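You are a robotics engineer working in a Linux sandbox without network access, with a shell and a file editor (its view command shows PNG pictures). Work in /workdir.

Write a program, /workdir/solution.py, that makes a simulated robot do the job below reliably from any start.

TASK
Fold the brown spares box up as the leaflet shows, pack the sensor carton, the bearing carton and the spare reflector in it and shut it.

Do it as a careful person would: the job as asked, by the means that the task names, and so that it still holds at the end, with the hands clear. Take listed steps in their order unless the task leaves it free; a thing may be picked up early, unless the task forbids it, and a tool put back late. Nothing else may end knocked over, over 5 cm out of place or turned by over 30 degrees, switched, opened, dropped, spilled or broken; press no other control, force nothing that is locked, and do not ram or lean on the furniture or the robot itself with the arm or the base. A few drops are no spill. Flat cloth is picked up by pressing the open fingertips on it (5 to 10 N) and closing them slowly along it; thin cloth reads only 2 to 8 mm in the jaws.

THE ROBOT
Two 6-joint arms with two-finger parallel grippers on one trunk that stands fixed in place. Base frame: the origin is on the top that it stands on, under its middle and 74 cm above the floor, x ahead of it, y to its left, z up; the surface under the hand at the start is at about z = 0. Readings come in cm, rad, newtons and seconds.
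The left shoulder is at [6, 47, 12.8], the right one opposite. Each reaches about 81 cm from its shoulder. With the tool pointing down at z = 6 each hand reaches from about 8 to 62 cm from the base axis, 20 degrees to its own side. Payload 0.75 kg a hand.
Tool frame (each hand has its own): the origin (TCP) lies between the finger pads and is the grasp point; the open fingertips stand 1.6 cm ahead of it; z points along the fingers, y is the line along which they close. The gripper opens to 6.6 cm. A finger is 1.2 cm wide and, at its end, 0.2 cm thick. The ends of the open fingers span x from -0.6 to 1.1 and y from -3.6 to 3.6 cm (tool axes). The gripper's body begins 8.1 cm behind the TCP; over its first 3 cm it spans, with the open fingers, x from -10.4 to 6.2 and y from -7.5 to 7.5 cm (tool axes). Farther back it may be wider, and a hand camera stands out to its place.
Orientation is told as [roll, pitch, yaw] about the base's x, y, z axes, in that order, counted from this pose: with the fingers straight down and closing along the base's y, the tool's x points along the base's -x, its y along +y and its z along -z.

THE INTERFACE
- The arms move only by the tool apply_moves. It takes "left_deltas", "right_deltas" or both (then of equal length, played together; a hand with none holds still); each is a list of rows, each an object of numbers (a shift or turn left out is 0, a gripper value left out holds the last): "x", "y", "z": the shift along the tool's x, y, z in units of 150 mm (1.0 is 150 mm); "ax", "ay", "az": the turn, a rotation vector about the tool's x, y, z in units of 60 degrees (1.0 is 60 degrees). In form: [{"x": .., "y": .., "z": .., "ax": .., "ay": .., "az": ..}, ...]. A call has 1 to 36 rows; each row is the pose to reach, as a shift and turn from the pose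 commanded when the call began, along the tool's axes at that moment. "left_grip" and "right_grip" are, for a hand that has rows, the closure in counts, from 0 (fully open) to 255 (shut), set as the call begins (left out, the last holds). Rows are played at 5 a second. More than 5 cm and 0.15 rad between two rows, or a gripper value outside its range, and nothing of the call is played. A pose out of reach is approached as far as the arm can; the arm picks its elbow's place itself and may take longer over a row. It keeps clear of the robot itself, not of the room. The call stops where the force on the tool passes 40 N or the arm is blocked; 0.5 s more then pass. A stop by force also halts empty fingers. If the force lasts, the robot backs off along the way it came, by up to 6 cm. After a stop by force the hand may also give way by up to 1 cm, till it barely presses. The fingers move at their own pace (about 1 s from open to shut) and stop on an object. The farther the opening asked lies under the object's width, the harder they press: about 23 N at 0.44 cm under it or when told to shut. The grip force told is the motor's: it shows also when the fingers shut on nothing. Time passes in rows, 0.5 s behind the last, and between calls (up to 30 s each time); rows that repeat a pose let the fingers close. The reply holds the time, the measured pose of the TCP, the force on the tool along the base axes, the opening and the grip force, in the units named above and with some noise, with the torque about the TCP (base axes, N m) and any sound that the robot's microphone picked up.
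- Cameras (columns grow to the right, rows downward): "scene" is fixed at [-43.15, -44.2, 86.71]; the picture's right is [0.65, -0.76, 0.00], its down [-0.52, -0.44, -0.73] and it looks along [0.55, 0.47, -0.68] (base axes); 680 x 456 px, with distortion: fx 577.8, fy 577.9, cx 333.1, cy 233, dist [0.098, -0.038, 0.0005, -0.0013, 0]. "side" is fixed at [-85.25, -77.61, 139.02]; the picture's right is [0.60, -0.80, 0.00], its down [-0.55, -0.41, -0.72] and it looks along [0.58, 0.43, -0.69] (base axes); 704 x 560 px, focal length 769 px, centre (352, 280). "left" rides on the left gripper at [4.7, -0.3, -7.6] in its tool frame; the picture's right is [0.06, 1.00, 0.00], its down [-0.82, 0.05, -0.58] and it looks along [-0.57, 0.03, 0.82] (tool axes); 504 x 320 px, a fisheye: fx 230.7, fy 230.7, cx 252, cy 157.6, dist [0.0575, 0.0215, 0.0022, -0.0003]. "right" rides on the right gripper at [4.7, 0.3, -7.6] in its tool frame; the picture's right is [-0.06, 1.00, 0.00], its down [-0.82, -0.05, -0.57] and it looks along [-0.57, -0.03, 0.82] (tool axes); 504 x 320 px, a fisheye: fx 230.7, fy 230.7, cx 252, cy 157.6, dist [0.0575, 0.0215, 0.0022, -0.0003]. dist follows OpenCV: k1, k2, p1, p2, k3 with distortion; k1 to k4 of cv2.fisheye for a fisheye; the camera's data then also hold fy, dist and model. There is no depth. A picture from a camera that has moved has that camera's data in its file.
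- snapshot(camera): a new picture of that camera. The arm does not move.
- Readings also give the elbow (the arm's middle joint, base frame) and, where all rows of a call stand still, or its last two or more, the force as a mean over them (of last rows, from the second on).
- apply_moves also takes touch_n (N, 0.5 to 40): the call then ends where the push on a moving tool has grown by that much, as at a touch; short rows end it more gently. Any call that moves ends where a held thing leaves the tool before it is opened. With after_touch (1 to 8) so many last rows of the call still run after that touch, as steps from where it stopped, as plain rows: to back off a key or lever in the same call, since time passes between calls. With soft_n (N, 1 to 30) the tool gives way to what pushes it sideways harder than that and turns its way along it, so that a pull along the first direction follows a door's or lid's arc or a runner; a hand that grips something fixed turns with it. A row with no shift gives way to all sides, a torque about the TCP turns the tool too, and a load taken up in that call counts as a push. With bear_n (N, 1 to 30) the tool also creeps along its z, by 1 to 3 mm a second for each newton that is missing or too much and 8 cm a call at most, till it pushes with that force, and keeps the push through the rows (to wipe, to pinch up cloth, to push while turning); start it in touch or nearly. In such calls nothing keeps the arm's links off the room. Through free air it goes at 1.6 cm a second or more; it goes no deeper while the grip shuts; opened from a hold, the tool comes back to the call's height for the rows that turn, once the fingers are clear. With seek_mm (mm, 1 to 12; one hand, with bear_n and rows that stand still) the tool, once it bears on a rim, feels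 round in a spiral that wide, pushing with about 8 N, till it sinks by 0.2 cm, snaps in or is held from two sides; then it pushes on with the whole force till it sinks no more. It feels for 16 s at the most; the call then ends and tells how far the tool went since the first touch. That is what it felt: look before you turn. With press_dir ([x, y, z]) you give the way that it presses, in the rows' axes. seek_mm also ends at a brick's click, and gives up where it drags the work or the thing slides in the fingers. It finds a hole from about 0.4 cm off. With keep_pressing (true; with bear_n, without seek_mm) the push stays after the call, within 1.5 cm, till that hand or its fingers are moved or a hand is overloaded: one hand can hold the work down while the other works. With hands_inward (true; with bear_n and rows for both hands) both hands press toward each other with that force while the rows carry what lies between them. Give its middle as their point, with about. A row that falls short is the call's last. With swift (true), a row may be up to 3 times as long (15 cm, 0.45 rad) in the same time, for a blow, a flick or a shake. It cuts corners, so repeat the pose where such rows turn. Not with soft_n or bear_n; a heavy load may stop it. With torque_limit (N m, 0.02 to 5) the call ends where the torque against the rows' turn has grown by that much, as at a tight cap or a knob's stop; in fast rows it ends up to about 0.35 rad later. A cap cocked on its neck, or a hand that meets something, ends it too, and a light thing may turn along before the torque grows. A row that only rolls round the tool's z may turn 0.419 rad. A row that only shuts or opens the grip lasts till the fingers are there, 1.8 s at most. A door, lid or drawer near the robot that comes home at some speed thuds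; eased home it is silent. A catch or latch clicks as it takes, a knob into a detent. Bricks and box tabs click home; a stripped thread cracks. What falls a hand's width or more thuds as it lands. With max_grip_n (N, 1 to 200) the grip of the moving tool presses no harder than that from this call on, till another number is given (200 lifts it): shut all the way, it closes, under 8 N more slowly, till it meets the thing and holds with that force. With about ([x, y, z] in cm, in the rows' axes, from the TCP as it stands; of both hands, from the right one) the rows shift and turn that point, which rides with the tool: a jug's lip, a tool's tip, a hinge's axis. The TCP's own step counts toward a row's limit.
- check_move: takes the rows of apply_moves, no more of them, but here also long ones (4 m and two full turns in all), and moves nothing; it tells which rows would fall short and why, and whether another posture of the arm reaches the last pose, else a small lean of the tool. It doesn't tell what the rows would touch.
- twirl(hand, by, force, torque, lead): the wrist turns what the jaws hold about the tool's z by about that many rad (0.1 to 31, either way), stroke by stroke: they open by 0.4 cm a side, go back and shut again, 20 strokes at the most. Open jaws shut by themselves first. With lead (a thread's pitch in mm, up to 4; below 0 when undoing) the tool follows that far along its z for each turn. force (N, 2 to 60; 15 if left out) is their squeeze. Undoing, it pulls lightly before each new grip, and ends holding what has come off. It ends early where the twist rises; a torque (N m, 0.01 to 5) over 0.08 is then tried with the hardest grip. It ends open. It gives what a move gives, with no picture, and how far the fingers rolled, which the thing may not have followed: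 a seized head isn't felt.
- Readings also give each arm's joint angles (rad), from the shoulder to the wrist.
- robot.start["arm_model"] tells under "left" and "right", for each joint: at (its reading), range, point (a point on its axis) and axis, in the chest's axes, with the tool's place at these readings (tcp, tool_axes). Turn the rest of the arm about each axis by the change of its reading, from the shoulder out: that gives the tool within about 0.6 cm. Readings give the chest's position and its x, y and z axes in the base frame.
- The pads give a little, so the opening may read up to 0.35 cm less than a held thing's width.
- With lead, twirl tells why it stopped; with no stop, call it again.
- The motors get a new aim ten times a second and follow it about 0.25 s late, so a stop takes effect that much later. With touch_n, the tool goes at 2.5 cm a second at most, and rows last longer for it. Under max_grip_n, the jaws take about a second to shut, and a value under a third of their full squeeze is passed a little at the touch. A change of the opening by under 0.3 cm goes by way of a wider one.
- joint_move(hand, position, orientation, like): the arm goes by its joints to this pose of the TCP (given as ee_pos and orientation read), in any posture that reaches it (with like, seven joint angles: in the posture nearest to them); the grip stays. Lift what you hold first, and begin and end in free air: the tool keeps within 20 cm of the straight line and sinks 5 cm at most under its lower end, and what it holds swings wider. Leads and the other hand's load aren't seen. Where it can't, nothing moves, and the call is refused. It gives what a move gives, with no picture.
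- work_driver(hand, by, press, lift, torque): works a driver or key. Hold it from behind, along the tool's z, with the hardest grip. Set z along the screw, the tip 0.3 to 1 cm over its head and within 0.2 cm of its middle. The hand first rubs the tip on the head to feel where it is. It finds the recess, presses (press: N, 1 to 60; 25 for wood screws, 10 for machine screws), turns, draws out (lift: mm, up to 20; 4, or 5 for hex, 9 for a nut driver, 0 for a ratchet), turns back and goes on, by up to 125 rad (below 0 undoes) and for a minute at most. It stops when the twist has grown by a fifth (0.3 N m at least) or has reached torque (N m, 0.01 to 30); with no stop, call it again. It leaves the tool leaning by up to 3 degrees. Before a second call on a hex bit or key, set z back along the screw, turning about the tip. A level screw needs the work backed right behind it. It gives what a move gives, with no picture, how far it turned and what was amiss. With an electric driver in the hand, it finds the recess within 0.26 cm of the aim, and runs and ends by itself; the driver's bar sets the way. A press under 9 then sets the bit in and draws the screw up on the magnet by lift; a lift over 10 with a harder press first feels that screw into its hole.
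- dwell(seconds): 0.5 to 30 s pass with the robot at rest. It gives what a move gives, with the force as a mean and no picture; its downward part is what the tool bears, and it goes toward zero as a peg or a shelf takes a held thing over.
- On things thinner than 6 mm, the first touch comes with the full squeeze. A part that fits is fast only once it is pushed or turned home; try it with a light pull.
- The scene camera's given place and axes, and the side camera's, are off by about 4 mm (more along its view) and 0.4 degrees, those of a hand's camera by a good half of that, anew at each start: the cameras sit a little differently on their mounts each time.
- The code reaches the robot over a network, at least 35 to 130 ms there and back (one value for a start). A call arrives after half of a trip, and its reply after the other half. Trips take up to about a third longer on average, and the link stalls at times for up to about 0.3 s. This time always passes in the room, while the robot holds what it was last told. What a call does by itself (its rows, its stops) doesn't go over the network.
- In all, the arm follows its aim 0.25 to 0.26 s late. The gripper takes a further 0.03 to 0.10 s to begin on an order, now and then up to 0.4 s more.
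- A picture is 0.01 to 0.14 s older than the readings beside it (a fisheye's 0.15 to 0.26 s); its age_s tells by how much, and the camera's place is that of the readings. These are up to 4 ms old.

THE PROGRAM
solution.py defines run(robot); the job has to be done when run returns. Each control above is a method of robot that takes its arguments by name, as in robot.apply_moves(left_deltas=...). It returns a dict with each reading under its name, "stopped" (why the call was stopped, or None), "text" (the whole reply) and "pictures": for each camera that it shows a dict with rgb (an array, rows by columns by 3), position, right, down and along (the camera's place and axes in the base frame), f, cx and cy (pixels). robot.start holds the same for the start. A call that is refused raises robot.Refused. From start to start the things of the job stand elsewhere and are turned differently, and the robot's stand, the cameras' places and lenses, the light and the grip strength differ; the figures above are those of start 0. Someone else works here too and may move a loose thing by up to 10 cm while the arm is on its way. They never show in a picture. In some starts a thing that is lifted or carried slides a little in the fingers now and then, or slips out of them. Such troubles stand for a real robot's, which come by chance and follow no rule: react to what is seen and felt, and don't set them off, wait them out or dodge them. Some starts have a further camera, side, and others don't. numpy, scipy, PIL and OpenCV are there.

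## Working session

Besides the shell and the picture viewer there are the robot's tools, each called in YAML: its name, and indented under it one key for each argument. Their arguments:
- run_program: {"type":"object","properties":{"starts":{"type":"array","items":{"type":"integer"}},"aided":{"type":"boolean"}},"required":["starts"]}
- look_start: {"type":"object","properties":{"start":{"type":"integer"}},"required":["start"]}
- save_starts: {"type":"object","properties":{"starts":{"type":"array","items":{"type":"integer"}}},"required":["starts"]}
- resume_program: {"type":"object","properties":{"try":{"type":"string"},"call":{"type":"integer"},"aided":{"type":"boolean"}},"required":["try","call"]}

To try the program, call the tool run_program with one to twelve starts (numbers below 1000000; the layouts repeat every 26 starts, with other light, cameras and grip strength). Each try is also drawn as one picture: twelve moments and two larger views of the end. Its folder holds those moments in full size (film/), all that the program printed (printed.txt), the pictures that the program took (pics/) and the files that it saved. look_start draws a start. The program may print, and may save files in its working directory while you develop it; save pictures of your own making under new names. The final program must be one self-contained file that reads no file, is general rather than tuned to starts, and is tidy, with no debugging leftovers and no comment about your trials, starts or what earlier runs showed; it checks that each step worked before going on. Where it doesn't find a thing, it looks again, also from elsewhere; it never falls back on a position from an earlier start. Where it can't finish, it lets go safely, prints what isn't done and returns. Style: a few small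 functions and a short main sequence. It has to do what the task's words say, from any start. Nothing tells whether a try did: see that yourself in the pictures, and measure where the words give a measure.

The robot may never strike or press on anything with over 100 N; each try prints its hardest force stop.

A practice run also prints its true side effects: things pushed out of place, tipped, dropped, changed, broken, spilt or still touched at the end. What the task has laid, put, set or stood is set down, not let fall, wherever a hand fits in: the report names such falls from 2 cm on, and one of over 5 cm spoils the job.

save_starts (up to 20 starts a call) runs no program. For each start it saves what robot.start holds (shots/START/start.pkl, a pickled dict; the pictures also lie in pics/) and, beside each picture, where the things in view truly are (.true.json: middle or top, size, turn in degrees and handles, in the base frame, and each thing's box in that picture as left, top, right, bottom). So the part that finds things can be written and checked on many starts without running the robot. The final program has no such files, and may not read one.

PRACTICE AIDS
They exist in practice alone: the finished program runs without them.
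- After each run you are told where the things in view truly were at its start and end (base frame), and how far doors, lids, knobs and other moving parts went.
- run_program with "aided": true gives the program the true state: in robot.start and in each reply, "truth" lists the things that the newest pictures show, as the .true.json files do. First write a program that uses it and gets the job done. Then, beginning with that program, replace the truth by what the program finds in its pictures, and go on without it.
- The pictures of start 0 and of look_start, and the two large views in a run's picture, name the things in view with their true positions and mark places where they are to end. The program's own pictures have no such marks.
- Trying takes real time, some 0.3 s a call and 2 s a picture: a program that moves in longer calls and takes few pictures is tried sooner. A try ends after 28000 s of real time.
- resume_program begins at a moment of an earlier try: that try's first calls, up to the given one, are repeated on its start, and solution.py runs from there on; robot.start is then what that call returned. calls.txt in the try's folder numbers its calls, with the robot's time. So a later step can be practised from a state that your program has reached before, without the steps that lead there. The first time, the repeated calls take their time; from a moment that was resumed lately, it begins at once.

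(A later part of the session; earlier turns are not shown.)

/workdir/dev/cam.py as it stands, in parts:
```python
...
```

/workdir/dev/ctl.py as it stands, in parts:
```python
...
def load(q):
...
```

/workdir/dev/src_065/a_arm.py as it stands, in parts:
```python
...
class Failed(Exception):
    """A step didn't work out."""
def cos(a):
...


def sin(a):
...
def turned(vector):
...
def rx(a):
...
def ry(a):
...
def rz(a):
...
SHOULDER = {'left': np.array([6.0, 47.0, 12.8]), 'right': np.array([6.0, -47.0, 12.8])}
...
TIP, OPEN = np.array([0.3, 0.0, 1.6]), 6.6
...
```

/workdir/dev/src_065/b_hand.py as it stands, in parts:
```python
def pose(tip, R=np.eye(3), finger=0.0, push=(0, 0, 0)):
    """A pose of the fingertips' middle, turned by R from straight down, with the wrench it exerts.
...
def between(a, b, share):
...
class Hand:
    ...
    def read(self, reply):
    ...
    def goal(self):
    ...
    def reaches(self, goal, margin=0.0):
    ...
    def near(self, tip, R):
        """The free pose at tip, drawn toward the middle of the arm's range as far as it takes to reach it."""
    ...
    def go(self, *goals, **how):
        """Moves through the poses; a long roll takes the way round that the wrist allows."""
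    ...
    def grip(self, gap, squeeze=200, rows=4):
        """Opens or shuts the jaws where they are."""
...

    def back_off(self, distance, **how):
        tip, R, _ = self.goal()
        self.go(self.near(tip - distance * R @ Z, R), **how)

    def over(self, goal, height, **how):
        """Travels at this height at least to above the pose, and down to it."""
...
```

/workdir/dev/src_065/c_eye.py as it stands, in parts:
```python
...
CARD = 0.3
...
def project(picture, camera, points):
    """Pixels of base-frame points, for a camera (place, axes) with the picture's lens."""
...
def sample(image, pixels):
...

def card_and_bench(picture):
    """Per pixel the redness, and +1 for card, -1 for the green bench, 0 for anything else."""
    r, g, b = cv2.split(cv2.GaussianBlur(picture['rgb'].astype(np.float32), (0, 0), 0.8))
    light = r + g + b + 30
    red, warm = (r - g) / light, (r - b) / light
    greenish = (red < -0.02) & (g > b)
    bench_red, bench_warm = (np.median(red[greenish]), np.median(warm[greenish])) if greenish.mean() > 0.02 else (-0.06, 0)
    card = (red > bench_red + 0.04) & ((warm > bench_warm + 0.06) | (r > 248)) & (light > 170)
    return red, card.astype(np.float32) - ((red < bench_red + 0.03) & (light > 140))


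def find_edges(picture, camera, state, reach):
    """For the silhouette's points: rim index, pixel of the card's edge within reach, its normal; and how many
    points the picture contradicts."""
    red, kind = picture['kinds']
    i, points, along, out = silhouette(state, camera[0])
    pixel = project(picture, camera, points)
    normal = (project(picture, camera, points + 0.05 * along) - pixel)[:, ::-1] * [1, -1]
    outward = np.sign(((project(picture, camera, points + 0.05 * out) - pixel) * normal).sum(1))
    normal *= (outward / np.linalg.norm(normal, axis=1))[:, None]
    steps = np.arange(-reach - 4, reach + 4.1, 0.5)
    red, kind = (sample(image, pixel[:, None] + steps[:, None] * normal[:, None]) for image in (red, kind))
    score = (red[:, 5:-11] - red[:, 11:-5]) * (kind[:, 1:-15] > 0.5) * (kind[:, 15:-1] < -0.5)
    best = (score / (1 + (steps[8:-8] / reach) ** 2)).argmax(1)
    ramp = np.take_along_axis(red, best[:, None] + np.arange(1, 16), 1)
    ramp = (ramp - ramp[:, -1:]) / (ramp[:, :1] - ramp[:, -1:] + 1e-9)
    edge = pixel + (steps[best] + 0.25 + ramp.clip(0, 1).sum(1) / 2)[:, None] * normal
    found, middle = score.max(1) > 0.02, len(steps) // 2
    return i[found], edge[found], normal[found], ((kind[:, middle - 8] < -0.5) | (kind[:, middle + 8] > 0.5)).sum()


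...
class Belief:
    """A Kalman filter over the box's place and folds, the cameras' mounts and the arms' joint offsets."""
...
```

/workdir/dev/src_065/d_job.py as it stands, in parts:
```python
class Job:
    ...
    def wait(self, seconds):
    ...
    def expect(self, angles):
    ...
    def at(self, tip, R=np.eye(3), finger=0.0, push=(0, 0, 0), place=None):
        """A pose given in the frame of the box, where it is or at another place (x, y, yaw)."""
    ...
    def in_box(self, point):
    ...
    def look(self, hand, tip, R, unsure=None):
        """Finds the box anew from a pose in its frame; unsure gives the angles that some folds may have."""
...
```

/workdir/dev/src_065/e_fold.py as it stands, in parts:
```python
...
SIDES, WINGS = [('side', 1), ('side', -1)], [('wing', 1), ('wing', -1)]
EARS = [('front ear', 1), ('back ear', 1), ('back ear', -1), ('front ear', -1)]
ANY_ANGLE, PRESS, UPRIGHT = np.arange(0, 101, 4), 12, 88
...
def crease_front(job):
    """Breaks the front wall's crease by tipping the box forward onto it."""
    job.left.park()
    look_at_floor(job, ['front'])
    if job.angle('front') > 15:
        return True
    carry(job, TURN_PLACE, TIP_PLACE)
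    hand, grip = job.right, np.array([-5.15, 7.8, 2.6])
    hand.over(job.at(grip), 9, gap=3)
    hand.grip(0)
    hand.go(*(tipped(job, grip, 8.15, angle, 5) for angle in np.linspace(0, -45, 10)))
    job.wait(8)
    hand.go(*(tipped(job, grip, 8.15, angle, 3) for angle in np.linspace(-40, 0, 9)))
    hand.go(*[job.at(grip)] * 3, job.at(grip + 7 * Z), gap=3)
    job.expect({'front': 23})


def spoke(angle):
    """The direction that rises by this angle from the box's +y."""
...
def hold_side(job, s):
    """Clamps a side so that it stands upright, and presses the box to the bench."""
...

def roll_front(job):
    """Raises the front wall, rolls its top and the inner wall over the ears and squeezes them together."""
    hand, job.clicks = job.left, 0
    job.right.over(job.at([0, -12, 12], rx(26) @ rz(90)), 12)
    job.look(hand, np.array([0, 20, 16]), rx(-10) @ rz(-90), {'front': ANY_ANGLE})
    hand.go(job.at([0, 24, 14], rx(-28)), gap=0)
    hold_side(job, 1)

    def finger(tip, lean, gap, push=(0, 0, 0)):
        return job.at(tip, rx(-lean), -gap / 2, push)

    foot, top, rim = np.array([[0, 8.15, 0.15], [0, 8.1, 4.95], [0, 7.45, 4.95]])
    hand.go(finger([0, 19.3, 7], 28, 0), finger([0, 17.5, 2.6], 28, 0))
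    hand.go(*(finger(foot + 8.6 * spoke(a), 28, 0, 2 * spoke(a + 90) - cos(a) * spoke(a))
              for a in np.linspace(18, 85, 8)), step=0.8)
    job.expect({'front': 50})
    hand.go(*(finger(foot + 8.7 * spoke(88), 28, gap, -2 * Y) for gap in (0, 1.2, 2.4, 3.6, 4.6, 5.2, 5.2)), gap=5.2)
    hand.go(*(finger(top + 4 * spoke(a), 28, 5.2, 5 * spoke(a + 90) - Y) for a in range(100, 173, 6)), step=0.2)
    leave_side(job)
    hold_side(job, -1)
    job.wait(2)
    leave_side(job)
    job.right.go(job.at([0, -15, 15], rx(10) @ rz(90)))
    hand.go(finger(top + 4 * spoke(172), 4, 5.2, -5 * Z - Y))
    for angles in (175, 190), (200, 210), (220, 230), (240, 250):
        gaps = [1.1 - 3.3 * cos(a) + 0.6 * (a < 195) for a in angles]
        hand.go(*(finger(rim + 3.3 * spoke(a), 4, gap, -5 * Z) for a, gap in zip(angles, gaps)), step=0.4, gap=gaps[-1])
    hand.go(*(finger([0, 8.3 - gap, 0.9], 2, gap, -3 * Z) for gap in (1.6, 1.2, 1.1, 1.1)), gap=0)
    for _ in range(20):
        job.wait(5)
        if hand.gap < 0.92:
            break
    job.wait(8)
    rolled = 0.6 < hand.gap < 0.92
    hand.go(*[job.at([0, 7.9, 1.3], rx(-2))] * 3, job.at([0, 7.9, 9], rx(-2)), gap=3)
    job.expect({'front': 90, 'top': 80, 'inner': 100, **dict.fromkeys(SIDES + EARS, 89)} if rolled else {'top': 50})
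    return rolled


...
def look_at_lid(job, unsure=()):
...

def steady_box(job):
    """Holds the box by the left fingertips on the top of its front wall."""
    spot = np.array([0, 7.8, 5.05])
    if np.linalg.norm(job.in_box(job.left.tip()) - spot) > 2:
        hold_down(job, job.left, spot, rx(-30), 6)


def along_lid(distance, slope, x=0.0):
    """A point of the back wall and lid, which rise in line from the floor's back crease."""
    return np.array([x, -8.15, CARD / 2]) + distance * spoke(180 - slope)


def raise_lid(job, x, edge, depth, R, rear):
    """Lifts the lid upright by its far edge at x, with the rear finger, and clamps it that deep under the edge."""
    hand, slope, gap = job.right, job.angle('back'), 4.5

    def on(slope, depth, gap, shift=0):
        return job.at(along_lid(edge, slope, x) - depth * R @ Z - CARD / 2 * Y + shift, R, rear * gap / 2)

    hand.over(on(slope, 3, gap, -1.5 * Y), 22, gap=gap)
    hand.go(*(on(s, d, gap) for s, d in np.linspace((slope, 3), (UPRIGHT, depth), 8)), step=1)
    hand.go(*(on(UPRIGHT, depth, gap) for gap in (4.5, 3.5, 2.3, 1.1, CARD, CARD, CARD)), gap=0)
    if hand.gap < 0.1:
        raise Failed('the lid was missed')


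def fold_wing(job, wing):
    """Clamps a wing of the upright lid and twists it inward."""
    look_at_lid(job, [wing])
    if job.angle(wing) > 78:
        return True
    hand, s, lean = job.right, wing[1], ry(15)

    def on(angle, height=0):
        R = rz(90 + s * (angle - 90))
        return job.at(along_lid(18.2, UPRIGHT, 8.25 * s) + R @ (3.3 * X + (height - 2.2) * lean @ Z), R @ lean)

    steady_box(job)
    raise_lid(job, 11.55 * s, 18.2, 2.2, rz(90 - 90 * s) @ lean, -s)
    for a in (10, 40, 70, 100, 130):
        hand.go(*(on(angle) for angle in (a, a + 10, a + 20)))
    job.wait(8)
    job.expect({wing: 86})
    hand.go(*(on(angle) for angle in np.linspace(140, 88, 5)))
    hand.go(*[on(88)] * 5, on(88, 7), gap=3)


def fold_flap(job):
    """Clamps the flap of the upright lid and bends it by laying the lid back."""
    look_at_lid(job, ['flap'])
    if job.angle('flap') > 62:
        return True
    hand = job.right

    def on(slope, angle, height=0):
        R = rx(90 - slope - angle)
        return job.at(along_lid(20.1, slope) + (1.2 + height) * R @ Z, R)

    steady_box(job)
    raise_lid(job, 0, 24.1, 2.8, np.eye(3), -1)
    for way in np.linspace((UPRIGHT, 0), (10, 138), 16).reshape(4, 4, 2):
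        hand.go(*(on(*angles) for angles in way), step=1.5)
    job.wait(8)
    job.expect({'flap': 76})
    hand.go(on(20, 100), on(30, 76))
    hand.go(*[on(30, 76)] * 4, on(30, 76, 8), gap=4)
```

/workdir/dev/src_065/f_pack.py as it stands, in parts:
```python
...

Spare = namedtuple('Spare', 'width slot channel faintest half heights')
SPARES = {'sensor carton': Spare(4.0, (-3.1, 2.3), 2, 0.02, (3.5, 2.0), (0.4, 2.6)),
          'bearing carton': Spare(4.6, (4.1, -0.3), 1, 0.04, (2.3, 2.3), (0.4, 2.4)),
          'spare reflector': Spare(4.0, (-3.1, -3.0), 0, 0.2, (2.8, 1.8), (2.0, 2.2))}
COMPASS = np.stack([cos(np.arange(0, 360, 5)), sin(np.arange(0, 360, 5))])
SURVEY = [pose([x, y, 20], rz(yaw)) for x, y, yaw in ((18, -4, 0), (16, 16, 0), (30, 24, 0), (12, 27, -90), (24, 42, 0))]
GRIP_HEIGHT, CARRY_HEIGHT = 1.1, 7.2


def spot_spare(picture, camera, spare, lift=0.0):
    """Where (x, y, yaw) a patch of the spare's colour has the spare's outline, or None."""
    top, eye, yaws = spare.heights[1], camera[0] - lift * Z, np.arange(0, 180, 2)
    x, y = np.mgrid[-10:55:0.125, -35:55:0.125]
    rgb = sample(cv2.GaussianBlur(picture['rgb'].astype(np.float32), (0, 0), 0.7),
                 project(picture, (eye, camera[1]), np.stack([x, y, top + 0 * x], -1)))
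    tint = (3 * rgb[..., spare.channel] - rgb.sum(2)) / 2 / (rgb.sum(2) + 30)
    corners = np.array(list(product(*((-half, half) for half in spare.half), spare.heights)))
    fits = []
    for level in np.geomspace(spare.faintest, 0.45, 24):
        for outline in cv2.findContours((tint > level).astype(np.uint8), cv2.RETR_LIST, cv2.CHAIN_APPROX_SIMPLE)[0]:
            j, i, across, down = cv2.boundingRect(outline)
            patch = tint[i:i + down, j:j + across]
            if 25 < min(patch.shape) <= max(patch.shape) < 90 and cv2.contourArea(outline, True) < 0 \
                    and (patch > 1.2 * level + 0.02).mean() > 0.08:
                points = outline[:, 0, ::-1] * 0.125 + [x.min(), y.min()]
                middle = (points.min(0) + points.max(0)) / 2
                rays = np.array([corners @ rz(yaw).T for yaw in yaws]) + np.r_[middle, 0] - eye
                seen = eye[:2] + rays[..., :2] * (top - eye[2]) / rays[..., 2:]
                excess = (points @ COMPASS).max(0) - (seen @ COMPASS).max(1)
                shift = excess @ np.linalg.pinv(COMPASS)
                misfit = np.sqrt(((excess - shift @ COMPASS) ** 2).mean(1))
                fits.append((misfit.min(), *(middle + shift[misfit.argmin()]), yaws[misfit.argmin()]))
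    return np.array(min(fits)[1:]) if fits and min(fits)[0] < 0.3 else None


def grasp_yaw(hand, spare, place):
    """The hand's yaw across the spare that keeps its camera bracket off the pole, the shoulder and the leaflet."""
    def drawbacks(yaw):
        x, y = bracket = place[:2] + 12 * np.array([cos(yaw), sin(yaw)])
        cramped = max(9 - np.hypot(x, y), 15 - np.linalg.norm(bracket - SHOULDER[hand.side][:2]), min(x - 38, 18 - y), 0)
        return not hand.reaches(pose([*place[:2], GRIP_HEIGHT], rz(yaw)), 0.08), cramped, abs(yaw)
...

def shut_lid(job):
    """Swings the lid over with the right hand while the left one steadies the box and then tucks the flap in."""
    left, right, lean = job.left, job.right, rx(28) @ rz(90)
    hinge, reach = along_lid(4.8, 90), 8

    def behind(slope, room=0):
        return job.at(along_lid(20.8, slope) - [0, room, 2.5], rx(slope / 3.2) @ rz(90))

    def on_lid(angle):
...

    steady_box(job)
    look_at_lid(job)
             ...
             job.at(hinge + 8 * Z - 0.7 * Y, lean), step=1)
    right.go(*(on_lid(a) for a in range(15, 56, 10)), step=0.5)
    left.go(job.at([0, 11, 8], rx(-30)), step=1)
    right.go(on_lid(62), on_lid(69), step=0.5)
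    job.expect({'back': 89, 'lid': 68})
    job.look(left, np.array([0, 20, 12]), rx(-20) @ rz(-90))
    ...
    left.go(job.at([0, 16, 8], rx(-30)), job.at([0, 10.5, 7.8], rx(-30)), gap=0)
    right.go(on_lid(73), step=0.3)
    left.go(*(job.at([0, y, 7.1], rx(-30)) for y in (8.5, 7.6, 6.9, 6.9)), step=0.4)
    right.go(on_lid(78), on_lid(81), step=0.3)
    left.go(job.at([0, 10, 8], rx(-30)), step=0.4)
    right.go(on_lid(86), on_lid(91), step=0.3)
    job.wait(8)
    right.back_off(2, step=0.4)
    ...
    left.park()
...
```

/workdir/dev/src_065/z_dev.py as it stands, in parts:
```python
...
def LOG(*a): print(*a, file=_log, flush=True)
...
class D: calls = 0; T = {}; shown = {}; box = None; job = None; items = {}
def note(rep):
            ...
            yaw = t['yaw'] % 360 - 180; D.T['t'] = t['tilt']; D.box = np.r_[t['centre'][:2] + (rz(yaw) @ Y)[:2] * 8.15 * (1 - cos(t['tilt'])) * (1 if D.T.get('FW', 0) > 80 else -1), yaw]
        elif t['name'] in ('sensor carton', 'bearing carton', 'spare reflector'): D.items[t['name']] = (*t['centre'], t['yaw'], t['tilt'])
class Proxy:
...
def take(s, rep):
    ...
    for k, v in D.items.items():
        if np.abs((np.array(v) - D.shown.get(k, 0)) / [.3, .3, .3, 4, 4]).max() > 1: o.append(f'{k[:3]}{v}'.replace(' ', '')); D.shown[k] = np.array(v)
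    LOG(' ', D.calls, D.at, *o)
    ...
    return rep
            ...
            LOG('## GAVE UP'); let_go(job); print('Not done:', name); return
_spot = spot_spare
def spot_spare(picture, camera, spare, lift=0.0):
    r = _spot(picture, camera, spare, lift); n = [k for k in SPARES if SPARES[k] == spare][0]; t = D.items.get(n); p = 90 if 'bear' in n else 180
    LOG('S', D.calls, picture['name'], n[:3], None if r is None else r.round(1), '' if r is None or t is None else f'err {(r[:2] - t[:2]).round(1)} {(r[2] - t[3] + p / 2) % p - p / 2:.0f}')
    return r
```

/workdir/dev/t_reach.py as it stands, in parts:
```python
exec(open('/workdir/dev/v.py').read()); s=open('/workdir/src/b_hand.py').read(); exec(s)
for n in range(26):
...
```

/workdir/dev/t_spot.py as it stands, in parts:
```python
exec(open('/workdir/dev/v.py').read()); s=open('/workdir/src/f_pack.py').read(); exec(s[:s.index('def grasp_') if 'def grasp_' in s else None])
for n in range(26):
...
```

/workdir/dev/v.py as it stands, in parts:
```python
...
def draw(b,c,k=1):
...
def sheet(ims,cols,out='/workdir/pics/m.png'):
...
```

```bash
cd /workdir && cat > dev/show.py <<'E'
"""show RUN COLS CALL.. : pictures of the program with the belief (as of the next picture) drawn in"""
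exec(open('/workdir/dev/v.py').read())
f=open(glob.glob(f'/workdir/runs/{sys.argv[1]}')[0]+'/looks.pkl','rb'); P=[]
try:
    while True:
        d=pickle.load(f)
        if d[0]=='pic': P.append(d)
except EOFError: pass
ims=[]
for a in sys.argv[3:]:
    raw=a.endswith('r'); a=a.rstrip('r'); n,m=(int(x) for x in (a.split(':')*2)[:2])
    i=[k for k,d in enumerate(P) if d[1]['call']>=n][0]; c=dict(P[i][1]); c['rgb']=cv2.imdecode(c['rgb'],1); c['kinds']=card_and_bench(c)
    b=Belief(); b.state=[d for d in P if d[1]['call']>=m][0][2]; im=c['rgb'][...,::-1].copy() if raw else draw(b,c); im=cv2.resize(im,(504,int(504*im.shape[0]/im.shape[1])),interpolation=cv2.INTER_AREA); cv2.putText(im,f"{c['call']} {c['name']}",(2,14),0,.5,(0,255,255)); ims.append(im)
sheet(ims,int(sys.argv[2]))
E
./C 066_start7 0 20 | cut -c1-60 | head -12; python3 dev/show.py 066_start7 2 6:20 9:20 20 6r; for s in 1 2 12 16; do grep -E 'hold_side:800|roll_front:82[2367]' runs/066_start$s/log.txt | head -6 | cut -c1-130; echo; done
```

```text
# 0 0 clear_hands [] 22:40:01
  1 park:198 l 31.8,45.2,21.7 e-0.2,0.2,-0.3 F2,-2,1 w6.60/0
  2 park:198 r 26.8,-40.1,23.7 e-0.2,-0.1,-0.3 F2,1,1 w6.60/
# 1 2 calibrate [{'right': [(array([ 22:40:07
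C scene 106 0.93 [1.06 0.23 0.55] [0. 0. 0. 0. 0. 0.] [0. 0.
  4 view:540 r 9.7,-3.3,15.2 e0.1,0.0,0.2 F1,-2,-2 w6.60/0
  5 view:541 r 9.7,-3.3,15.2 e0.1,0.0,0.2 F-0,-2,-1 w6.60/0
  7 view:540 r 5.4,1.9,14.9 e0.1,0.0,-0.1 F0,-3,-0 w6.60/0
  8 view:541 r 5.4,1.9,14.9 e0.1,0.1,-0.1 F0,-1,-1 w6.60/0
  10 park:198 r 5.4,1.7,20.1 e-0.0,-0.2,0.1 F0,0,-0 w6.60/0
  11 park:198 r 23.1,-18.8,24.1 e-0.1,-0.0,0.1 F-1,0,-2 w6.6
C right 73 0.63 [0.52 0.24 0.26] [ 12.  -7.  -9.   2.  -1. -
  277 hold_side:800 r 8.4,-2.4,1.8 e-0.2,0.1,0.0 F1,2,3 w0.32/33 S+=92 FW=19
  279 roll_front:822 l 0.2,17.9,2.6 e0.2,0.4,-0.0 F-1,2,1 w0.00/24
  280 roll_front:823 l 0.4,9.0,8.9 e0.4,0.1,0.2 F-0,5,0 w0.00/24 box 17.6,-13.4,1.0 FE+=89 FW=75 WT=9 IW=8
  281 roll_front:826 l -0.0,10.7,7.9 e-0.0,-0.0,0.3 F-0,-3,1 w5.22/0 FW=83 WT=5 IW=5
  282 roll_front:827 l 0.2,6.4,5.3 e0.2,-0.2,0.2 F1,0,6 w5.28/2 FW=90 WT=47 IW=23 FE-=97
  283 roll_front:827 l 0.2,6.2,4.4 e0.2,-0.2,0.1 F1,-1,5 w5.28/1 WT=60 S-=84

  318 hold_side:800 r 8.6,-2.4,1.7 e-0.1,0.1,-0.1 F2,2,2 w0.34/25 S+=92 FW=20
  320 roll_front:822 l 0.0,17.7,2.6 e0.0,0.2,-0.0 F-1,2,-0 w0.00/18
  321 roll_front:823 l 0.2,9.0,8.8 e0.2,0.1,0.1 F0,5,-1 w0.00/18 box 17.7,-13.1,2.0 FW=75 WT=8 IW=7
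  322 roll_front:826 l -0.1,10.7,7.8 e-0.1,-0.1,0.1 F0,-2,1 w5.17/0 FW=83 WT=5 IW=5
  323 roll_front:827 l -0.1,6.4,5.1 e-0.1,-0.2,-0.0 F-1,2,6 w5.24/1 FW=90 WT=49 IW=23 S-=81 FE-=98
  324 roll_front:827 l -0.1,6.2,4.2 e-0.1,-0.2,-0.1 F1,-1,6 w5.21/1 WT=63 S-=84

  267 hold_side:800 r 8.7,-2.3,1.8 e0.1,0.2,0.0 F2,2,3 w0.32/33 S+=92 FW=20
  269 roll_front:822 l -0.1,17.9,2.7 e-0.1,0.4,0.1 F-1,2,2 w0.00/26 box 17.8,-13.0,0.0
  270 roll_front:823 l 0.0,9.1,9.0 e0.0,0.2,0.2 F-0,4,1 w0.00/25 box 17.9,-13.3,1.0 WT=9 IW=8 FW=74
  271 roll_front:826 l -0.2,10.9,8.0 e-0.2,0.1,0.3 F0,-3,1 w5.22/0 WT=6 IW=5 FW=81
  272 roll_front:827 l -0.1,6.5,5.2 e-0.1,-0.2,0.1 F0,1,6 w5.30/2 WT=55 IW=13 FW=90 S-=80 FE-=103
  273 roll_front:827 l -0.1,6.3,4.4 e-0.1,-0.1,0.1 F0,-1,5 w5.28/2 WT=68 S-=84 FE-=105

  304 hold_side:800 r 8.6,-2.6,1.5 e-0.1,-0.1,-0.3 F2,2,2 w0.31/26 S+=92 FW=20
  306 roll_front:822 l -0.0,17.8,2.6 e-0.0,0.3,0.0 F-1,2,0 w0.00/20
  307 roll_front:823 l 0.1,9.1,8.8 e0.1,0.2,0.1 F-1,5,-0 w0.00/20 box 18.3,-13.4,1.0 FW=75 WT=9 IW=8
  308 roll_front:826 l -0.3,10.8,7.9 e-0.3,0.0,0.3 F1,-3,1 w5.20/0 FE+=90 FW=83 WT=6 IW=5
  309 roll_front:827 l -0.2,6.5,5.1 e-0.2,-0.1,0.0 F-1,2,5 w5.28/2 FW=90 WT=47 IW=24 S-=81 FE-=98
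  310 roll_front:827 l -0.2,6.3,4.3 e-0.2,-0.1,0.0 F-0,1,6 w5.23/1 WT=60 S-=84 FE-=101
```

View /workdir/pics/m.png

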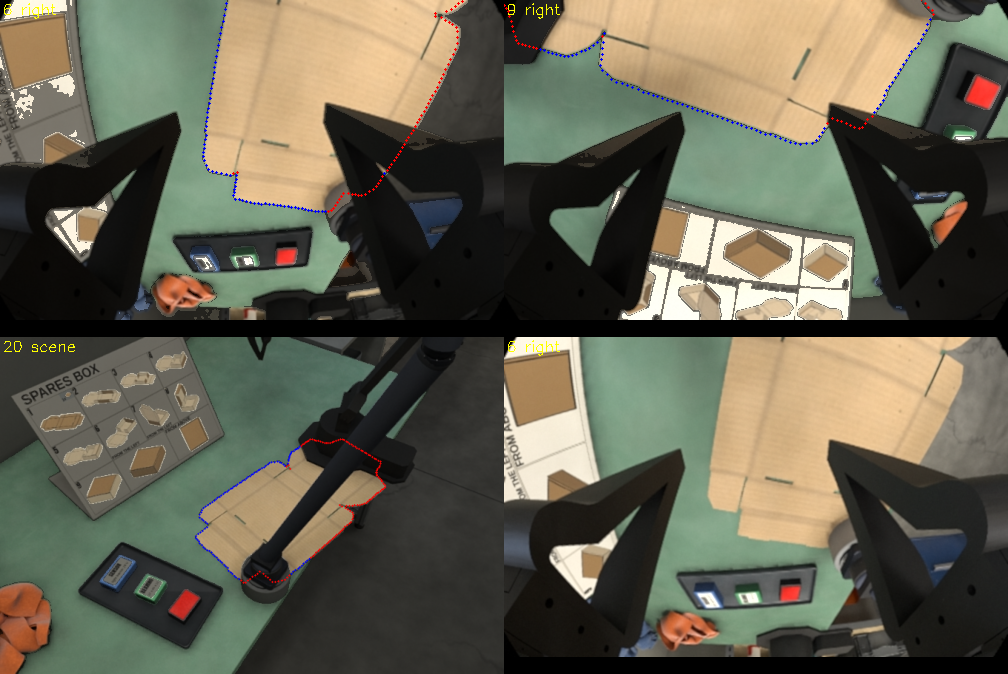

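```bash
cd /workdir && cat > dev/ed.py <<'E'
def sub(p,*pairs):
    p='/workdir/src/'+p; s=open(p).read()
    for a,b in zip(pairs[::2],pairs[1::2]):
        if isinstance(a,tuple):
            i=s.index(a[0]); j=s.index(a[1],i+1) if a[1] else len(s); s=s[:i]+b+s[j:]
        else:
            assert s.count(a)==1,(s.count(a),a); s=s.replace(a,b)
    open(p,'w').write(s)
E
python3 - <<'E'
exec(open('/workdir/dev/ed.py').read())
sub('c_eye.py',"((warm > bench_warm + 0.06) | (r > 248))","((warm > bench_warm + 0.06 + 0.04 * (light < 450)) | (r > 248))")
sub('z_dev.py',"('sensor carton', 'bearing carton', 'spare reflector')","('sensor carton', 'bearing carton', 'spare reflector', 'leaflet', 'spares tray')","o.append(f'{k[:3]}{v}'","o.append(f'{k.replace(\"spares \", \"\")[:3]}{v}'")
sub('e_fold.py',
("def roll_front","    hand.go(*(finger(foot + 8.7"),'''def roll_front(job):
    """Raises the front wall, rolls its top and the inner wall over the ears and squeezes them together."""
    hand, job.clicks = job.left, 0
    foot, top, rim = np.array([[0, 8.15, 0.15], [0, 8.1, 4.95], [0, 7.45, 4.95]])

    def finger(tip, lean, gap, push=(0, 0, 0)):
        return job.at(tip, rx(-lean), -gap / 2, push)

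    def under_edge(angle):
        return foot + 10.2 * spoke(angle) - 1.8 * Z

    job.right.over(job.at([0, -12, 12], rx(26) @ rz(90)), 12)
    job.look(hand, np.array([0, 20, 16]), rx(-10) @ rz(-90), {'front': ANY_ANGLE})
    rest = max(job.angle('front') - 3, 21)
    hand.go(job.at([0, 24, 14], rx(-28)), gap=0)
    hold_side(job, 1)
    hand.go(*(finger(under_edge(rest) + shift, 28, 0) for shift in ([0, 2.5, 5], [0, 1.2, 1], [0, 0.5, 0])))
    hand.go(*(finger(under_edge(a), 28, 0, 2 * spoke(a + 90) - 2 * cos(a) * spoke(a)) for a in np.linspace(rest, 85, 8)), step=0.8)
''',
"    job.expect({'front': 90, 'top': 80, 'inner': 100, **dict.fromkeys(SIDES + EARS, 89)} if rolled else {'top': 50})\n",
"    if rolled:\n        job.expect({'front': 90, 'top': 80, 'inner': 100, **dict.fromkeys(SIDES + EARS, 89)})\n",
"np.linspace(0, -45, 10)","np.linspace(0, -52, 11)","np.linspace(-40, 0, 9)","np.linspace(-46, 0, 9)",
("def along_lid","def fold_flap"),'''def along_lid(distance, slope, x=0.0):
    """A point of the back wall and lid, which rise in line from the floor's back crease."""
    return np.array([x, -8.15, CARD / 2]) + distance * spoke(180 - slope)


def raise_lid(job, x, edge, depth, yaw, rear, lean=0):
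    """Lifts the lid upright by its far edge at x, with the rear finger, and clamps it that deep under the edge."""
    hand, slope, gap = job.right, job.angle('back'), 4.5

    def on(slope, depth, lean, gap, shift=0):
        return job.at(along_lid(edge, slope, x) - depth * Z - CARD / 2 * Y + shift, ry(lean) @ rz(yaw), rear * gap / 2)

    hand.over(on(slope, 3, lean, gap, -1.5 * Y), 22, gap=gap)
    hand.go(*(on(*stage, gap) for stage in np.linspace((slope, 3, lean), (UPRIGHT, depth, 0), 8)), step=1)
    hand.go(*(on(UPRIGHT, depth, 0, gap) for gap in (4.5, 3.5, 2.3, 1.1, CARD, CARD, CARD)), gap=0)
    if hand.gap < 0.1:
        raise Failed('the lid was missed')


def fold_wing(job, wing):
    """Clamps a wing of the upright lid and twists it inward; the hand leans away as it nears the lid."""
    look_at_lid(job, [wing])
    if job.angle(wing) > 76:
        return True
    hand, s, most, rest = job.right, wing[1], 157, 89

    def on(angle, height=0):
        R = rz(90 + s * (angle - 90))
        lean = ry(np.interp(angle, (100, most), (0, 25)))
        return job.at(along_lid(16 + height, UPRIGHT, 8.25 * s) + 2.9 * R @ X, R @ lean)

    steady_box(job)
    raise_lid(job, 11.15 * s, 18.2, 2.2, 90 - 90 * s, -s, -10)
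    for way in np.linspace(10, most, 15).reshape(5, 3):
        hand.go(*(on(angle) for angle in way))
    job.wait(8)
    job.expect({wing: rest})
    hand.go(*(on(angle) for angle in np.linspace(most, rest, 6)))
    hand.go(*[on(rest)] * 5, on(rest, 7), gap=3)


''',
"raise_lid(job, 0, 24.1, 2.8, np.eye(3), -1)","raise_lid(job, 0, 24.1, 2.8, 0, -1)")
sub('b_hand.py',"    def back_off(",'''    def feel_down(self, goal, step):
        """Sinks to the pose in small steps. Tells whether it got there before it bore on something."""
        start = self.goal()
        for share in np.linspace(0, 1, int(np.linalg.norm(goal[0] - start[0]) / step) + 2)[1:]:
            self.go(between(start, goal, share))
            if self.load > 6:
                return False
        return True

    def back_off(''')
sub('f_pack.py',("Spare = ","def shut_lid"),'''Spare = namedtuple('Spare', 'width slot channel faintest half heights')
SPARES = {'sensor carton': Spare(4.0, (-3.1, -3.0), 2, 0.02, (3.5, 2.0), (0.4, 2.6)),
          'bearing carton': Spare(4.6, (4.1, -0.3), 1, 0.04, (2.3, 2.3), (0.4, 2.4)),
          'spare reflector': Spare(4.0, (-3.1, 2.4), 0, 0.2, (2.8, 1.8), (2.0, 2.2))}
COMPASS = np.stack([cos(np.arange(0, 360, 5)), sin(np.arange(0, 360, 5))])
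SURVEY = [pose([x, y, 20], rz(yaw)) for x, y, yaw in ((16, -2, 0), (16, 16, 0), (30, 24, 0), (12, 27, -90), (24, 42, 0))]
GRIP_HEIGHT, CARRY_HEIGHT = 1.1, 7.2


def patches(picture, camera, spare):
    """The outlines of all patches of the spare's colour and about its size, in the plane of its top."""
    x, y = np.mgrid[-10:55:0.125, -35:55:0.125]
    rgb = sample(cv2.GaussianBlur(picture['rgb'].astype(np.float32), (0, 0), 0.7),
                 project(picture, camera, np.stack([x, y, spare.heights[1] + 0 * x], -1)))
    tint = (3 * rgb[..., spare.channel] - rgb.sum(2)) / 2 / (rgb.sum(2) + 30)
    for level in np.geomspace(spare.faintest, 0.45, 24):
        for outline in cv2.findContours((tint > level).astype(np.uint8), cv2.RETR_LIST, cv2.CHAIN_APPROX_SIMPLE)[0]:
            j, i, across, down = cv2.boundingRect(outline)
            patch = tint[i:i + down, j:j + across]
            if 25 < min(patch.shape) <= max(patch.shape) < 90 and cv2.contourArea(outline, True) < 0 \\
                    and (patch > 1.2 * level + 0.02).mean() > 0.08:
                yield outline[:, 0, ::-1] * 0.125 + [x.min(), y.min()]


def spot_spare(job, picture, spare, lifts=(0, 1, 2)):
    """Where a patch has the spare's outline: x, y, its lift above the tray's floor and yaw. Or None."""
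    camera, yaws, fits = job.belief.camera(picture), np.arange(0, 180, 2), []
    eye, corners = camera[0], np.array(list(product(*((-half, half) for half in spare.half), spare.heights)))
    corners = np.array([corners @ rz(yaw).T for yaw in yaws])
    for points, lift in product(patches(picture, camera, spare), lifts):
        depth = spare.heights[1] - eye[2]
        middle = eye[:2] + ((points.min(0) + points.max(0)) / 2 - eye[:2]) * (depth + lift) / depth
        rays = corners + np.r_[middle, lift] - eye
        excess = (points @ COMPASS).max(0) - ((eye[:2] + rays[..., :2] * depth / rays[..., 2:]) @ COMPASS).max(1)
        shift = excess @ np.linalg.pinv(COMPASS)
        misfit = np.sqrt(((excess - shift @ COMPASS) ** 2).mean(1)) + 0.05 * (lift - lifts[0])
        fits.append((misfit.min(), *(middle + shift[misfit.argmin()]), lift, yaws[misfit.argmin()]))
    return np.array(min(fits)[1:]) if fits and min(fits)[0] < 0.4 else None


def lean_for_reach(tip):
    """The left hand leans toward its shoulder where that is far, and away from it where it is near."""
    out = (tip - SHOULDER['left']) * [1, 1, 0]
    distance = np.linalg.norm(out)
    return turned(np.radians(np.interp(distance, (14, 20, 48, 54), (-16, 0, 0, 5))) * np.cross(out / distance, Z))


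def at_spare(job, spare, place, height, back=0):
    """A pose of the left hand across the spare, with the camera bracket off the pole, shoulder and leaflet."""
    def turned_to(yaw):
        tip = place[:3] + rz(yaw) @ [-back, 0, height]
        return pose(tip, lean_for_reach(tip) @ rz(yaw))

    def drawbacks(yaw):
        x, y = bracket = place[:2] + 12 * np.array([cos(yaw), sin(yaw)])
        cramped = max(9 - np.hypot(x, y), 15 - np.linalg.norm(bracket - SHOULDER['left'][:2]), min(x - 38, 18 - y), 0)
        return not job.left.reaches(turned_to(yaw), 0.08), cramped, abs(yaw)

    yaws = (place[3] + np.arange(0, 360, 90 if spare.half[0] == spare.half[1] else 180)) % 360 - 180
    return job.left.near(*turned_to(min(yaws, key=drawbacks))[:2])


def find_spare(job, spare):
    """Seeks the spare with the scene camera, then from several poses, and follows it till the hand is close above."""
    for view in None, *SURVEY:
        place, height = spot_spare(job, job.view(job.left, view, 20) if view else job.picture(), spare), 10
        for _ in range(6):
            if place is None:
                break
            before, close = place, height < 10
            picture = job.view(job.left, at_spare(job, spare, place, height, height / 5 - 0.8), 0 if close else 12)
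            place = spot_spare(job, picture, spare)
            still = place is not None and np.linalg.norm(place[:2] - before[:2]) < 1.5
            if still and close:
                return place
            place, height = before if close else place, 4 if still else 10
    raise Failed('a spare was not found')


def draw_clear(job, spare, place):
    """Draws a spare away from what leaves no room for a finger beside it, by the shut fingertips on its top."""
    hand, (x, y, _) = job.left, job.in_box(place[:3])
    along = rz(place[3]) @ X
    way = 3 * along * np.sign(along @ ([22, 16, 0] - place[:3]))
    if max(abs(x), abs(y)) < 13.5:
        way = (job.at([*spare.slot, 0] if max(abs(x), abs(y)) < 8 else [1.2 * x, 1.2 * y, 0])[0] - place[:3]) * [1, 1, 0]
    hand.go(at_spare(job, spare, place, 5))
    hand.grip(0, rows=6)
    hand.go(at_spare(job, spare, place, 3.4))
    hand.feel_down(at_spare(job, spare, place, 1), 0.2)
    tip, R, _ = hand.goal()
    hand.go((tip + way, R, np.r_[way, 0, 0, 0]), step=0.3)
    hand.back_off(5)


def lies_in_box(job, spare, place):
    """Whether the spare lies clear of the walls and of the room that the wings and the flap need."""
    corners = [job.in_box(place[:3] + rz(place[3]) @ [*corner, 0]) for corner in product(*((-half, half) for half in spare.half))]
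    return all(abs(x) < 7.8 and -7.8 < y < 6 for x, y, _ in corners)


def watch_box(job):
    job.look(job.right, np.array([0, -25, 23]), rz(90))


def set_down(job, spare):
    """Lowers the held spare to its place till the floor bears it, allowing for how it sits in the jaws."""
    hand, (x, y) = job.left, spare.slot
    held = spot_spare(job, job.picture(hand), spare, [hand.tip()[2] - GRIP_HEIGHT])
    if held is not None:
        x += (job.in_box(hand.tip()) - job.in_box(held[:3]))[0]
    lean = lean_for_reach(job.at([x, y, 0])[0])
    hand.go(job.at([x, y, CARRY_HEIGHT], lean), job.at([x, y, GRIP_HEIGHT + 0.7], lean), step=1)
    hand.feel_down(job.at([x, y, GRIP_HEIGHT - 0.6], lean), 0.25)


def pack(job, spare):
    """Takes a spare across its width, sets it down in its place in the box and checks how it lies."""
    hand = job.left

    def check_grip():
        if abs(hand.gap - spare.width) > 0.8:
            raise Failed('the spare is not in the jaws')

    watch_box(job)
    place = find_spare(job, spare)
    hand.go(at_spare(job, spare, place, 3.2), gap=min(spare.width + 2, OPEN))
    if not hand.feel_down(at_spare(job, spare, place, GRIP_HEIGHT), 0.4) \\
            and hand.tip()[2] > place[2] + spare.heights[1] - 0.6:
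        return draw_clear(job, spare, place)
    hand.grip(0, 18, rows=6)
    check_grip()
    above = job.at([*spare.slot, CARRY_HEIGHT])[0]
    hand.go(at_spare(job, spare, place, CARRY_HEIGHT - place[2]), pose(above, lean_for_reach(above) @ rz(job.place()[2])), step=1.5)
    watch_box(job)
    check_grip()
    set_down(job, spare)
    check_grip()
    hand.grip(spare.width + 0.9)
    hand.back_off(8, step=1.5)
    place = spot_spare(job, job.view(hand, at_spare(job, spare, np.r_[above[:2], 0, job.place()[2]], 10, 1.2)), spare)
    return place is not None and lies_in_box(job, spare, place)


''',
"    right.go(*(on_lid(a) for a in range(15, 56, 10)), step=0.5)\n","    lower(15, 30, 40, 45, 50, 55)\n",
"    right.go(on_lid(62), on_lid(69), step=0.5)\n","    lower(62, 69)\n",
"    right.go(on_lid(73), step=0.3)\n","    lower(73)\n",
"    right.go(on_lid(78), on_lid(81), step=0.3)\n","    lower(77, 80)\n",
"    right.go(on_lid(86), on_lid(91), step=0.3)\n","    lower(84, 87, 90)\n",
"    steady_box(job)\n    look_at_lid",'''    def lower(*angles):
        for angle in angles:
            right.go(on_lid(angle), step=0.4)
            if right.load > 22 and angle < 88:
                raise Failed('the lid has met a wall')

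    steady_box(job)
    look_at_lid''')
sub('z_dev.py',("_spot = spot_spare",None),'''_spot = spot_spare
def spot_spare(job, picture, spare, *a):
    r = _spot(job, picture, spare, *a); n = [k for k in SPARES if SPARES[k] == spare][0]; t = D.items.get(n); p = 90 if 'bear' in n else 180
    LOG('S', D.calls, picture['name'], n[:3], None if r is None else r.round(1), '' if r is None or t is None else f'err {(r[:2] - t[:2]).round(1)} {(r[3] - t[3] + p / 2) % p - p / 2:.0f}')
    return r
''')
E
cat > dev/t_share.py <<'E'
exec(open('/workdir/dev/v.py').read()); new=card_and_bench
s=open('/workdir/dev/src_065/c_eye.py').read(); exec(s[s.index('def card_and_bench'):s.index('def find_edges')]); old=card_and_bench
for r in sorted(glob.glob('/workdir/runs/066*')):
    f=open(r+'/looks.pkl','rb'); P=[]
    try:
        while True:
            d=pickle.load(f)
            if d[0]=='pic': P.append(d)
    except EOFError: pass
    R=[]
    for k,d in enumerate(P[:-5]):
        c=dict(d[1]); c['rgb']=cv2.imdecode(c['rgb'],1); b=Belief(); b.state=P[5][2] if 'start7' in r else d[2]; o=[]
        for fn in old,new:
            c['kinds']=fn(c); e=find_edges(c,b.camera(c),b.state,4); o+=[len(e[0]),e[3]]
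        R.append(o)
    R=np.array(R); print(r[-8:],R.sum(0),'worst loss',R[np.argmin((R[:,2]+10)/(R[:,0]+10))], R[1])
E
python3 dev/t_share.py; ./mk 24 061_start3 16
```

```text
6_start1 [9700 1793 9656 1572] worst loss [ 31 104  29 104] [67 73 67 68]
_start12 [10215  1397  9768  1234] worst loss [71 90 50 90] [92 42 92 32]
_start16 [12034  2277 11864  1953] worst loss [100  60  90  60] [ 79 124  81 118]
_start19 [5444 1398 5361 1270] worst loss [  8 101   7  98] [13 96 13 96]
6_start2 [13714  2294 13643  1908] worst loss [73 46 69 41] [58 85 58 83]
6_start7 [1216  104 1208   49] worst loss [107   8 105   5] [73 23 73  6]
resume at call 330
```

resume_program:
  try: "061_start3"
  call: 330
  aided: true

```text
start 3: the program ran to its end; ended at 1110 s after 220 calls; force stops 0; side effects: none; picture: runs/067_start3/film.png
truly, at the start (base frame, cm): brown spares box middle [12.8, -22.0, 0.2], turned 171.0 degrees; sensor carton middle [13.1, 16.1, 1.5], turned 176.0 degrees; brown spares box inside top [12.8, -22.1, 0.3], turned 171.0 degrees; bearing carton middle [14.1, 24.0, 1.4], turned 176.0 degrees; spare reflector middle [15.1, 31.9, 1.3], turned 169.0 degrees; brown spares box left front ear middle [25.4, -13.0, 0.2], turned to -0.0 degrees (shut 90.0, open 0.0); brown spares box inner wall middle [15.2, -6.1, 0.2], turned to 0.0 degrees (shut 90.0, open 0.0); orange wiper middle [35.2, 35.7, 1.9], its own corners [[25.3, 33.6, 2.6], [26.5, 41.3, 0.1], [45.1, 45.6, 0.1], [32.3, 31.2, 1.0]], 28% lying open; brown spares box wall top middle [14.8, -8.8, 0.2], turned to -0.0 degrees (shut 90.0, open 0.0); brown spares box front wall middle [14.4, -11.5, 0.2], turned to -0.0 degrees (shut 90.0, open 0.0); blue t-shirt middle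 [57.2, 37.6, 4.6], its own corners (two of the hem, then the upper outer ends) [[47.3, 41.9, 0.2], [50.5, 40.0, 0.1], [47.5, 33.6, 3.1], [47.5, 35.1, 0.4]], the middle of its top edge [63.0, 35.4, 7.9], 13% lying open; leaflet middle [48.3, -19.1, 13.3], turned -86.0 degrees; spares tray middle [14.1, 24.0, 0.7], turned 173.0 degrees; brown spares box left side middle [23.8, -23.6, 0.2], turned to 0.0 degrees (shut 90.0, open 0.0); brown spares box right front ear middle [3.5, -9.7, 0.2], turned to -0.0 degrees (shut 90.0, open 0.0); brown spares box right side middle [1.9, -20.3, 0.2], turned to 0.0 degrees (shut 90.0, open 0.0)
truly, at the end (base frame, cm): brown spares box middle [18.9, -6.6, 0.2], turned 180.0 degrees; sensor carton middle [15.8, -9.8, 1.4], turned -180.0 degrees; brown spares box inside top [18.9, -6.8, 0.3], turned 180.0 degrees; bearing carton middle [22.7, -7.1, 1.3], turned 179.0 degrees; spare reflector middle [15.9, -4.2, 1.2], turned -180.0 degrees; orange wiper middle [35.2, 35.7, 1.9], its own corners [[25.3, 33.6, 2.6], [26.5, 41.3, 0.1], [45.1, 45.6, 0.1], [32.3, 31.2, 1.0]], 28% lying open; blue t-shirt middle [57.2, 37.6, 4.6], its own corners (two of the hem, then the upper outer ends) [[47.3, 41.9, 0.2], [50.5, 40.0, 0.1], [47.5, 33.6, 3.1], [47.5, 35.1, 0.4]], the middle of its top edge [63.0, 35.4, 7.9], 13% lying open; leaflet middle [48.3, -19.1, 13.3], turned -86.0 degrees; brown spares box left back ear middle [24.8, -14.5, 2.6], turned to 89.6 degrees (shut 90.0, open 0.0); brown spares box back wall middle [18.8, -14.8, 2.6], turned to 90.0 degrees (shut 90.0, open 0.0); spares tray middle [14.1, 24.0, 0.7], turned 173.0 degrees; brown spares box right back ear middle [12.9, -14.4, 2.6], turned to 89.6 degrees (shut 90.0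, open 0.0); brown spares box lid middle [18.9, -7.1, 4.6], turned to 92.5 degrees (shut 90.0, open 0.0); brown spares box left lid wing middle [27.2, -7.0, 2.8], turned to 87.8 degrees (shut 90.0, open 0.0); brown spares box left side middle [27.6, -6.7, 2.6], turned to 89.5 degrees (shut 90.0, open 0.0); brown spares box right lid wing middle [10.6, -6.8, 2.8], turned to 87.9 degrees (shut 90.0, open 0.0)
truly, parts that move: brown spares box left front ear turns from 90 (shut) to 0 (open) degrees: -0 at the start, -0 to -0 on the way, -0 at the end; brown spares box inner wall turns from 90 (shut) to 0 (open) degrees: 0 at the start, 0 to 100.8 on the way, 98.9 at the end; brown spares box wall top turns from 90 (shut) to 0 (open) degrees: -0 at the start, -0 to 81.7 on the way, 80.1 at the end; brown spares box front wall turns from 90 (shut) to 0 (open) degrees: -0 at the start, -0 to 90.5 on the way, 89.5 at the end; brown spares box left side turns from 90 (shut) to 0 (open) degrees: 0 at the start, 0 to 89.5 on the way, 89.5 at the end; brown spares box right front ear turns from 90 (shut) to 0 (open) degrees: -0 at the start, -0 to 90.4 on the way, 89.6 at the end; brown spares box right side turns from 90 (shut) to 0 (open) degrees: 0 at the start, 0 to 89.5 on the way, 89.5 at the end; brown spares box left back ear turns from 90 (shut) to 0 (open) degrees: 87.1 at the start, 86.9 to 90.2 on the way, 89.6 at the end
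```

```bash
cd /workdir; W=140 ./C 067_start3 337 370 | grep -v view; ./L 067_start3 '^(#|!!|S)'
```

```text
  337 raise_lid:918 r 11.1,-21.9,8.1 e-0.0,0.2,0.1 F0,1,1 w4.50/0 BW=35
  338 raise_lid:919 r 11.0,-6.6,16.2 e-0.1,0.1,0.0 F-2,-3,-2 w4.50/1 BE+=89 LID=5 BW=85
  339 raise_lid:920 r 10.8,-8.6,16.3 e-0.4,0.2,0.2 F1,2,2 w0.18/33 LID=3 BW=87 BE-=89
  340 fold_wing:940 r 10.8,-7.3,16.3 e0.1,-0.1,0.1 F-2,-4,0 w0.18/33 W+=29
  341 fold_wing:940 r 9.9,-6.3,16.3 e0.3,-0.1,0.1 F1,-3,-1 w0.18/33 W+=60
  342 fold_wing:940 r 8.5,-6.1,16.3 e0.5,-0.3,0.2 F5,2,3 w0.18/33 W+=91 FL=-5
  343 fold_wing:940 r 7.1,-6.5,16.2 e0.5,-0.2,0.1 F3,0,4 w0.18/33 W+=123 LID=6 BW=85 FL=-13
  344 fold_wing:940 r 6.5,-8.4,16.4 e0.9,-0.8,0.2 F5,0,3 w0.39/33 W+=144 LID=-1 FL=-26
  345 fold_wing:941 r 6.5,-8.4,16.3 e0.9,-0.8,0.2 F6,-1,2 w0.39/33
  346 fold_wing:943 r 8.5,-6.0,16.3 e0.2,-0.2,0.2 F-1,-3,0 w0.18/33 W+=88 BW=89 FL=-12
  347 fold_wing:944 r 8.3,-5.9,23.3 e-0.0,0.1,0.1 F0,-2,-1 w2.97/0 W+=86 BW=36 tra(14.1,24.0,0.7,173.0,0)
V 351 ok 284 1.0 [19.2 -7.   0.4] [ 0.3 -0.2  0.4] BW=35/36 W+=86/86 FL=0/-12
# 17 351 fold_wing [('wing', -1)] 23:12:13
V 355 ok 281 1.0 [19.1 -6.9  0.5] [ 0.2 -0.1  0.5] BW=34/36 W-=4/0 FL=0/-12
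  356 raise_lid:918 r -10.9,-22.7,7.4 e0.2,-0.1,0.0 F0,0,0 w4.47/0 BW=31
  357 raise_lid:919 r -11.1,-6.8,16.0 e0.0,-0.1,-0.1 F-0,-4,-1 w4.50/0 LID=5 BW=83
  358 raise_lid:920 r -11.2,-8.8,16.1 e-0.0,-0.0,-0.1 F-0,4,0 w0.18/33 LID=7
  359 fold_wing:940 r -10.8,-7.2,16.1 e-0.1,-0.0,-0.1 F0,-1,1 w0.18/33 W-=30
  360 fold_wing:940 r -9.7,-6.1,16.1 e-0.1,0.1,-0.0 F0,-1,0 w0.18/33 LID=9 BW=81 W-=62
  361 fold_wing:940 r -8.1,-5.7,16.1 e-0.0,0.1,-0.0 F-0,-2,0 w0.18/33 W-=93
  362 fold_wing:940 r -6.6,-6.2,16.1 e0.0,0.1,-0.0 F-1,-2,-0 w0.18/33 LID=11 W-=125
  363 fold_wing:940 r -6.0,-7.6,16.1 e-0.4,-0.1,-0.1 F-2,-1,-0 w0.33/33 LID=3 BW=84 FL=-31 W-=148
  364 fold_wing:941 r -6.0,-7.7,16.0 e-0.4,-0.1,-0.2 F-2,-1,3 w0.33/33
  365 fold_wing:943 r -8.5,-6.0,16.2 e-0.2,-0.2,0.1 F-1,1,2 w0.18/33 LID=1 BW=86 FL=-12 W-=89
  366 fold_wing:944 r -8.3,-6.1,23.1 e0.0,-0.1,-0.0 F0,1,-2 w2.97/0 LID=-1 BW=36
V 370 ok 280 1.0 [19.1 -7.  -0.5] [ 0.2 -0.2  0.5] BW=35/36 W-=88/88 FL=0/-12
# 18 370 fold_flap [] 23:13:22
== 067_start3
# 16 330 fold_wing [('wing', 1)] 23:10:53
# 17 351 fold_wing [('wing', -1)] 23:12:13
# 18 370 fold_flap [] 23:13:22
# 19 389 pack [Spare(width=4.0, sl 23:14:38
S 394 scene sen [ 13.3  15.8   0.  176. ] err [ 0.2 -0.3] 0
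S 398 left sen [ 13.   15.9   0.  176. ] err [-0.1 -0.2] 0
S 401 left sen [ 13.1  15.9   0.  176. ] err [ 0.  -0.2] 0
S 415 left sen None 
S 427 left sen [16.1 -9.8  0.   0. ] err [0.3 0.2] 0
# 20 427 pack [Spare(width=4.6, sl 23:15:32
S 432 scene bea None 
S 436 left bea [13.7 24.   0.  86. ] err [-0.4 -0. ] 0
S 439 left bea [14.2 23.8  0.  86. ] err [ 0.1 -0.2] 0
S 442 left bea [ 14.2  23.8   0.  178. ] err [ 0.1 -0.2] 2
S 456 left bea [23.5 -7.1  6.1  0. ] err [0.6 0.1] 1
S 468 left bea [22.9 -7.2  0.   0. ] err [0.2 0.1] 1
# 21 468 pack [Spare(width=4.0, sl 23:16:19
S 473 scene spa [ 15.   31.5   0.  170. ] err [-0.1 -0.4] 1
S 477 left spa [ 15.2  31.7   0.  170. ] err [ 0.1 -0.2] 1
S 480 left spa [ 15.5  31.7   0.  170. ] err [ 0.4 -0.2] 1
S 494 left spa [16.4 -4.5  6.2  0. ] err [ 0.4 -0.1] -1
S 506 left spa [16.  -4.5  0.   0. ] err [ 0.1 -0. ] 0
# 22 506 shut_lid [] 23:17:01
# 23 548 clear_hands [] 23:18:35
# 24 550 <lambda> [] 23:18:38
```

```bash
cd /workdir && python3 - <<'E'
exec(open('/workdir/dev/ed.py').read())
sub('e_fold.py',"wing[1], 157, 89","wing[1], 154, 89","np.interp(angle, (100, most), (0, 25))","np.interp(angle, (0, 40, 120, most), (0, 12, 12, 6))","along_lid(16 + height","along_lid(16.9 + height","11.15 * s, 18.2, 2.2,","11.15 * s, 18.3, 1.4,")
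sub('f_pack.py',"def patches(picture, camera, spare):","def patches(picture, camera, spare, height):","in the plane of its top.","as seen at this height.","spare.heights[1] + 0 * x","height + 0 * x",
("    for points, lift in product(patches","        rays = corners"),'''    height = spare.heights[1] + lifts[0]
    for points, lift in product(patches(picture, camera, spare, height), lifts):
        depth = height - eye[2]
        middle = eye[:2] + ((points.min(0) + points.max(0)) / 2 - eye[:2]) * (1 + (lift - lifts[0]) / depth)
''')
E
./mk 99
```

```text
(no output)
```

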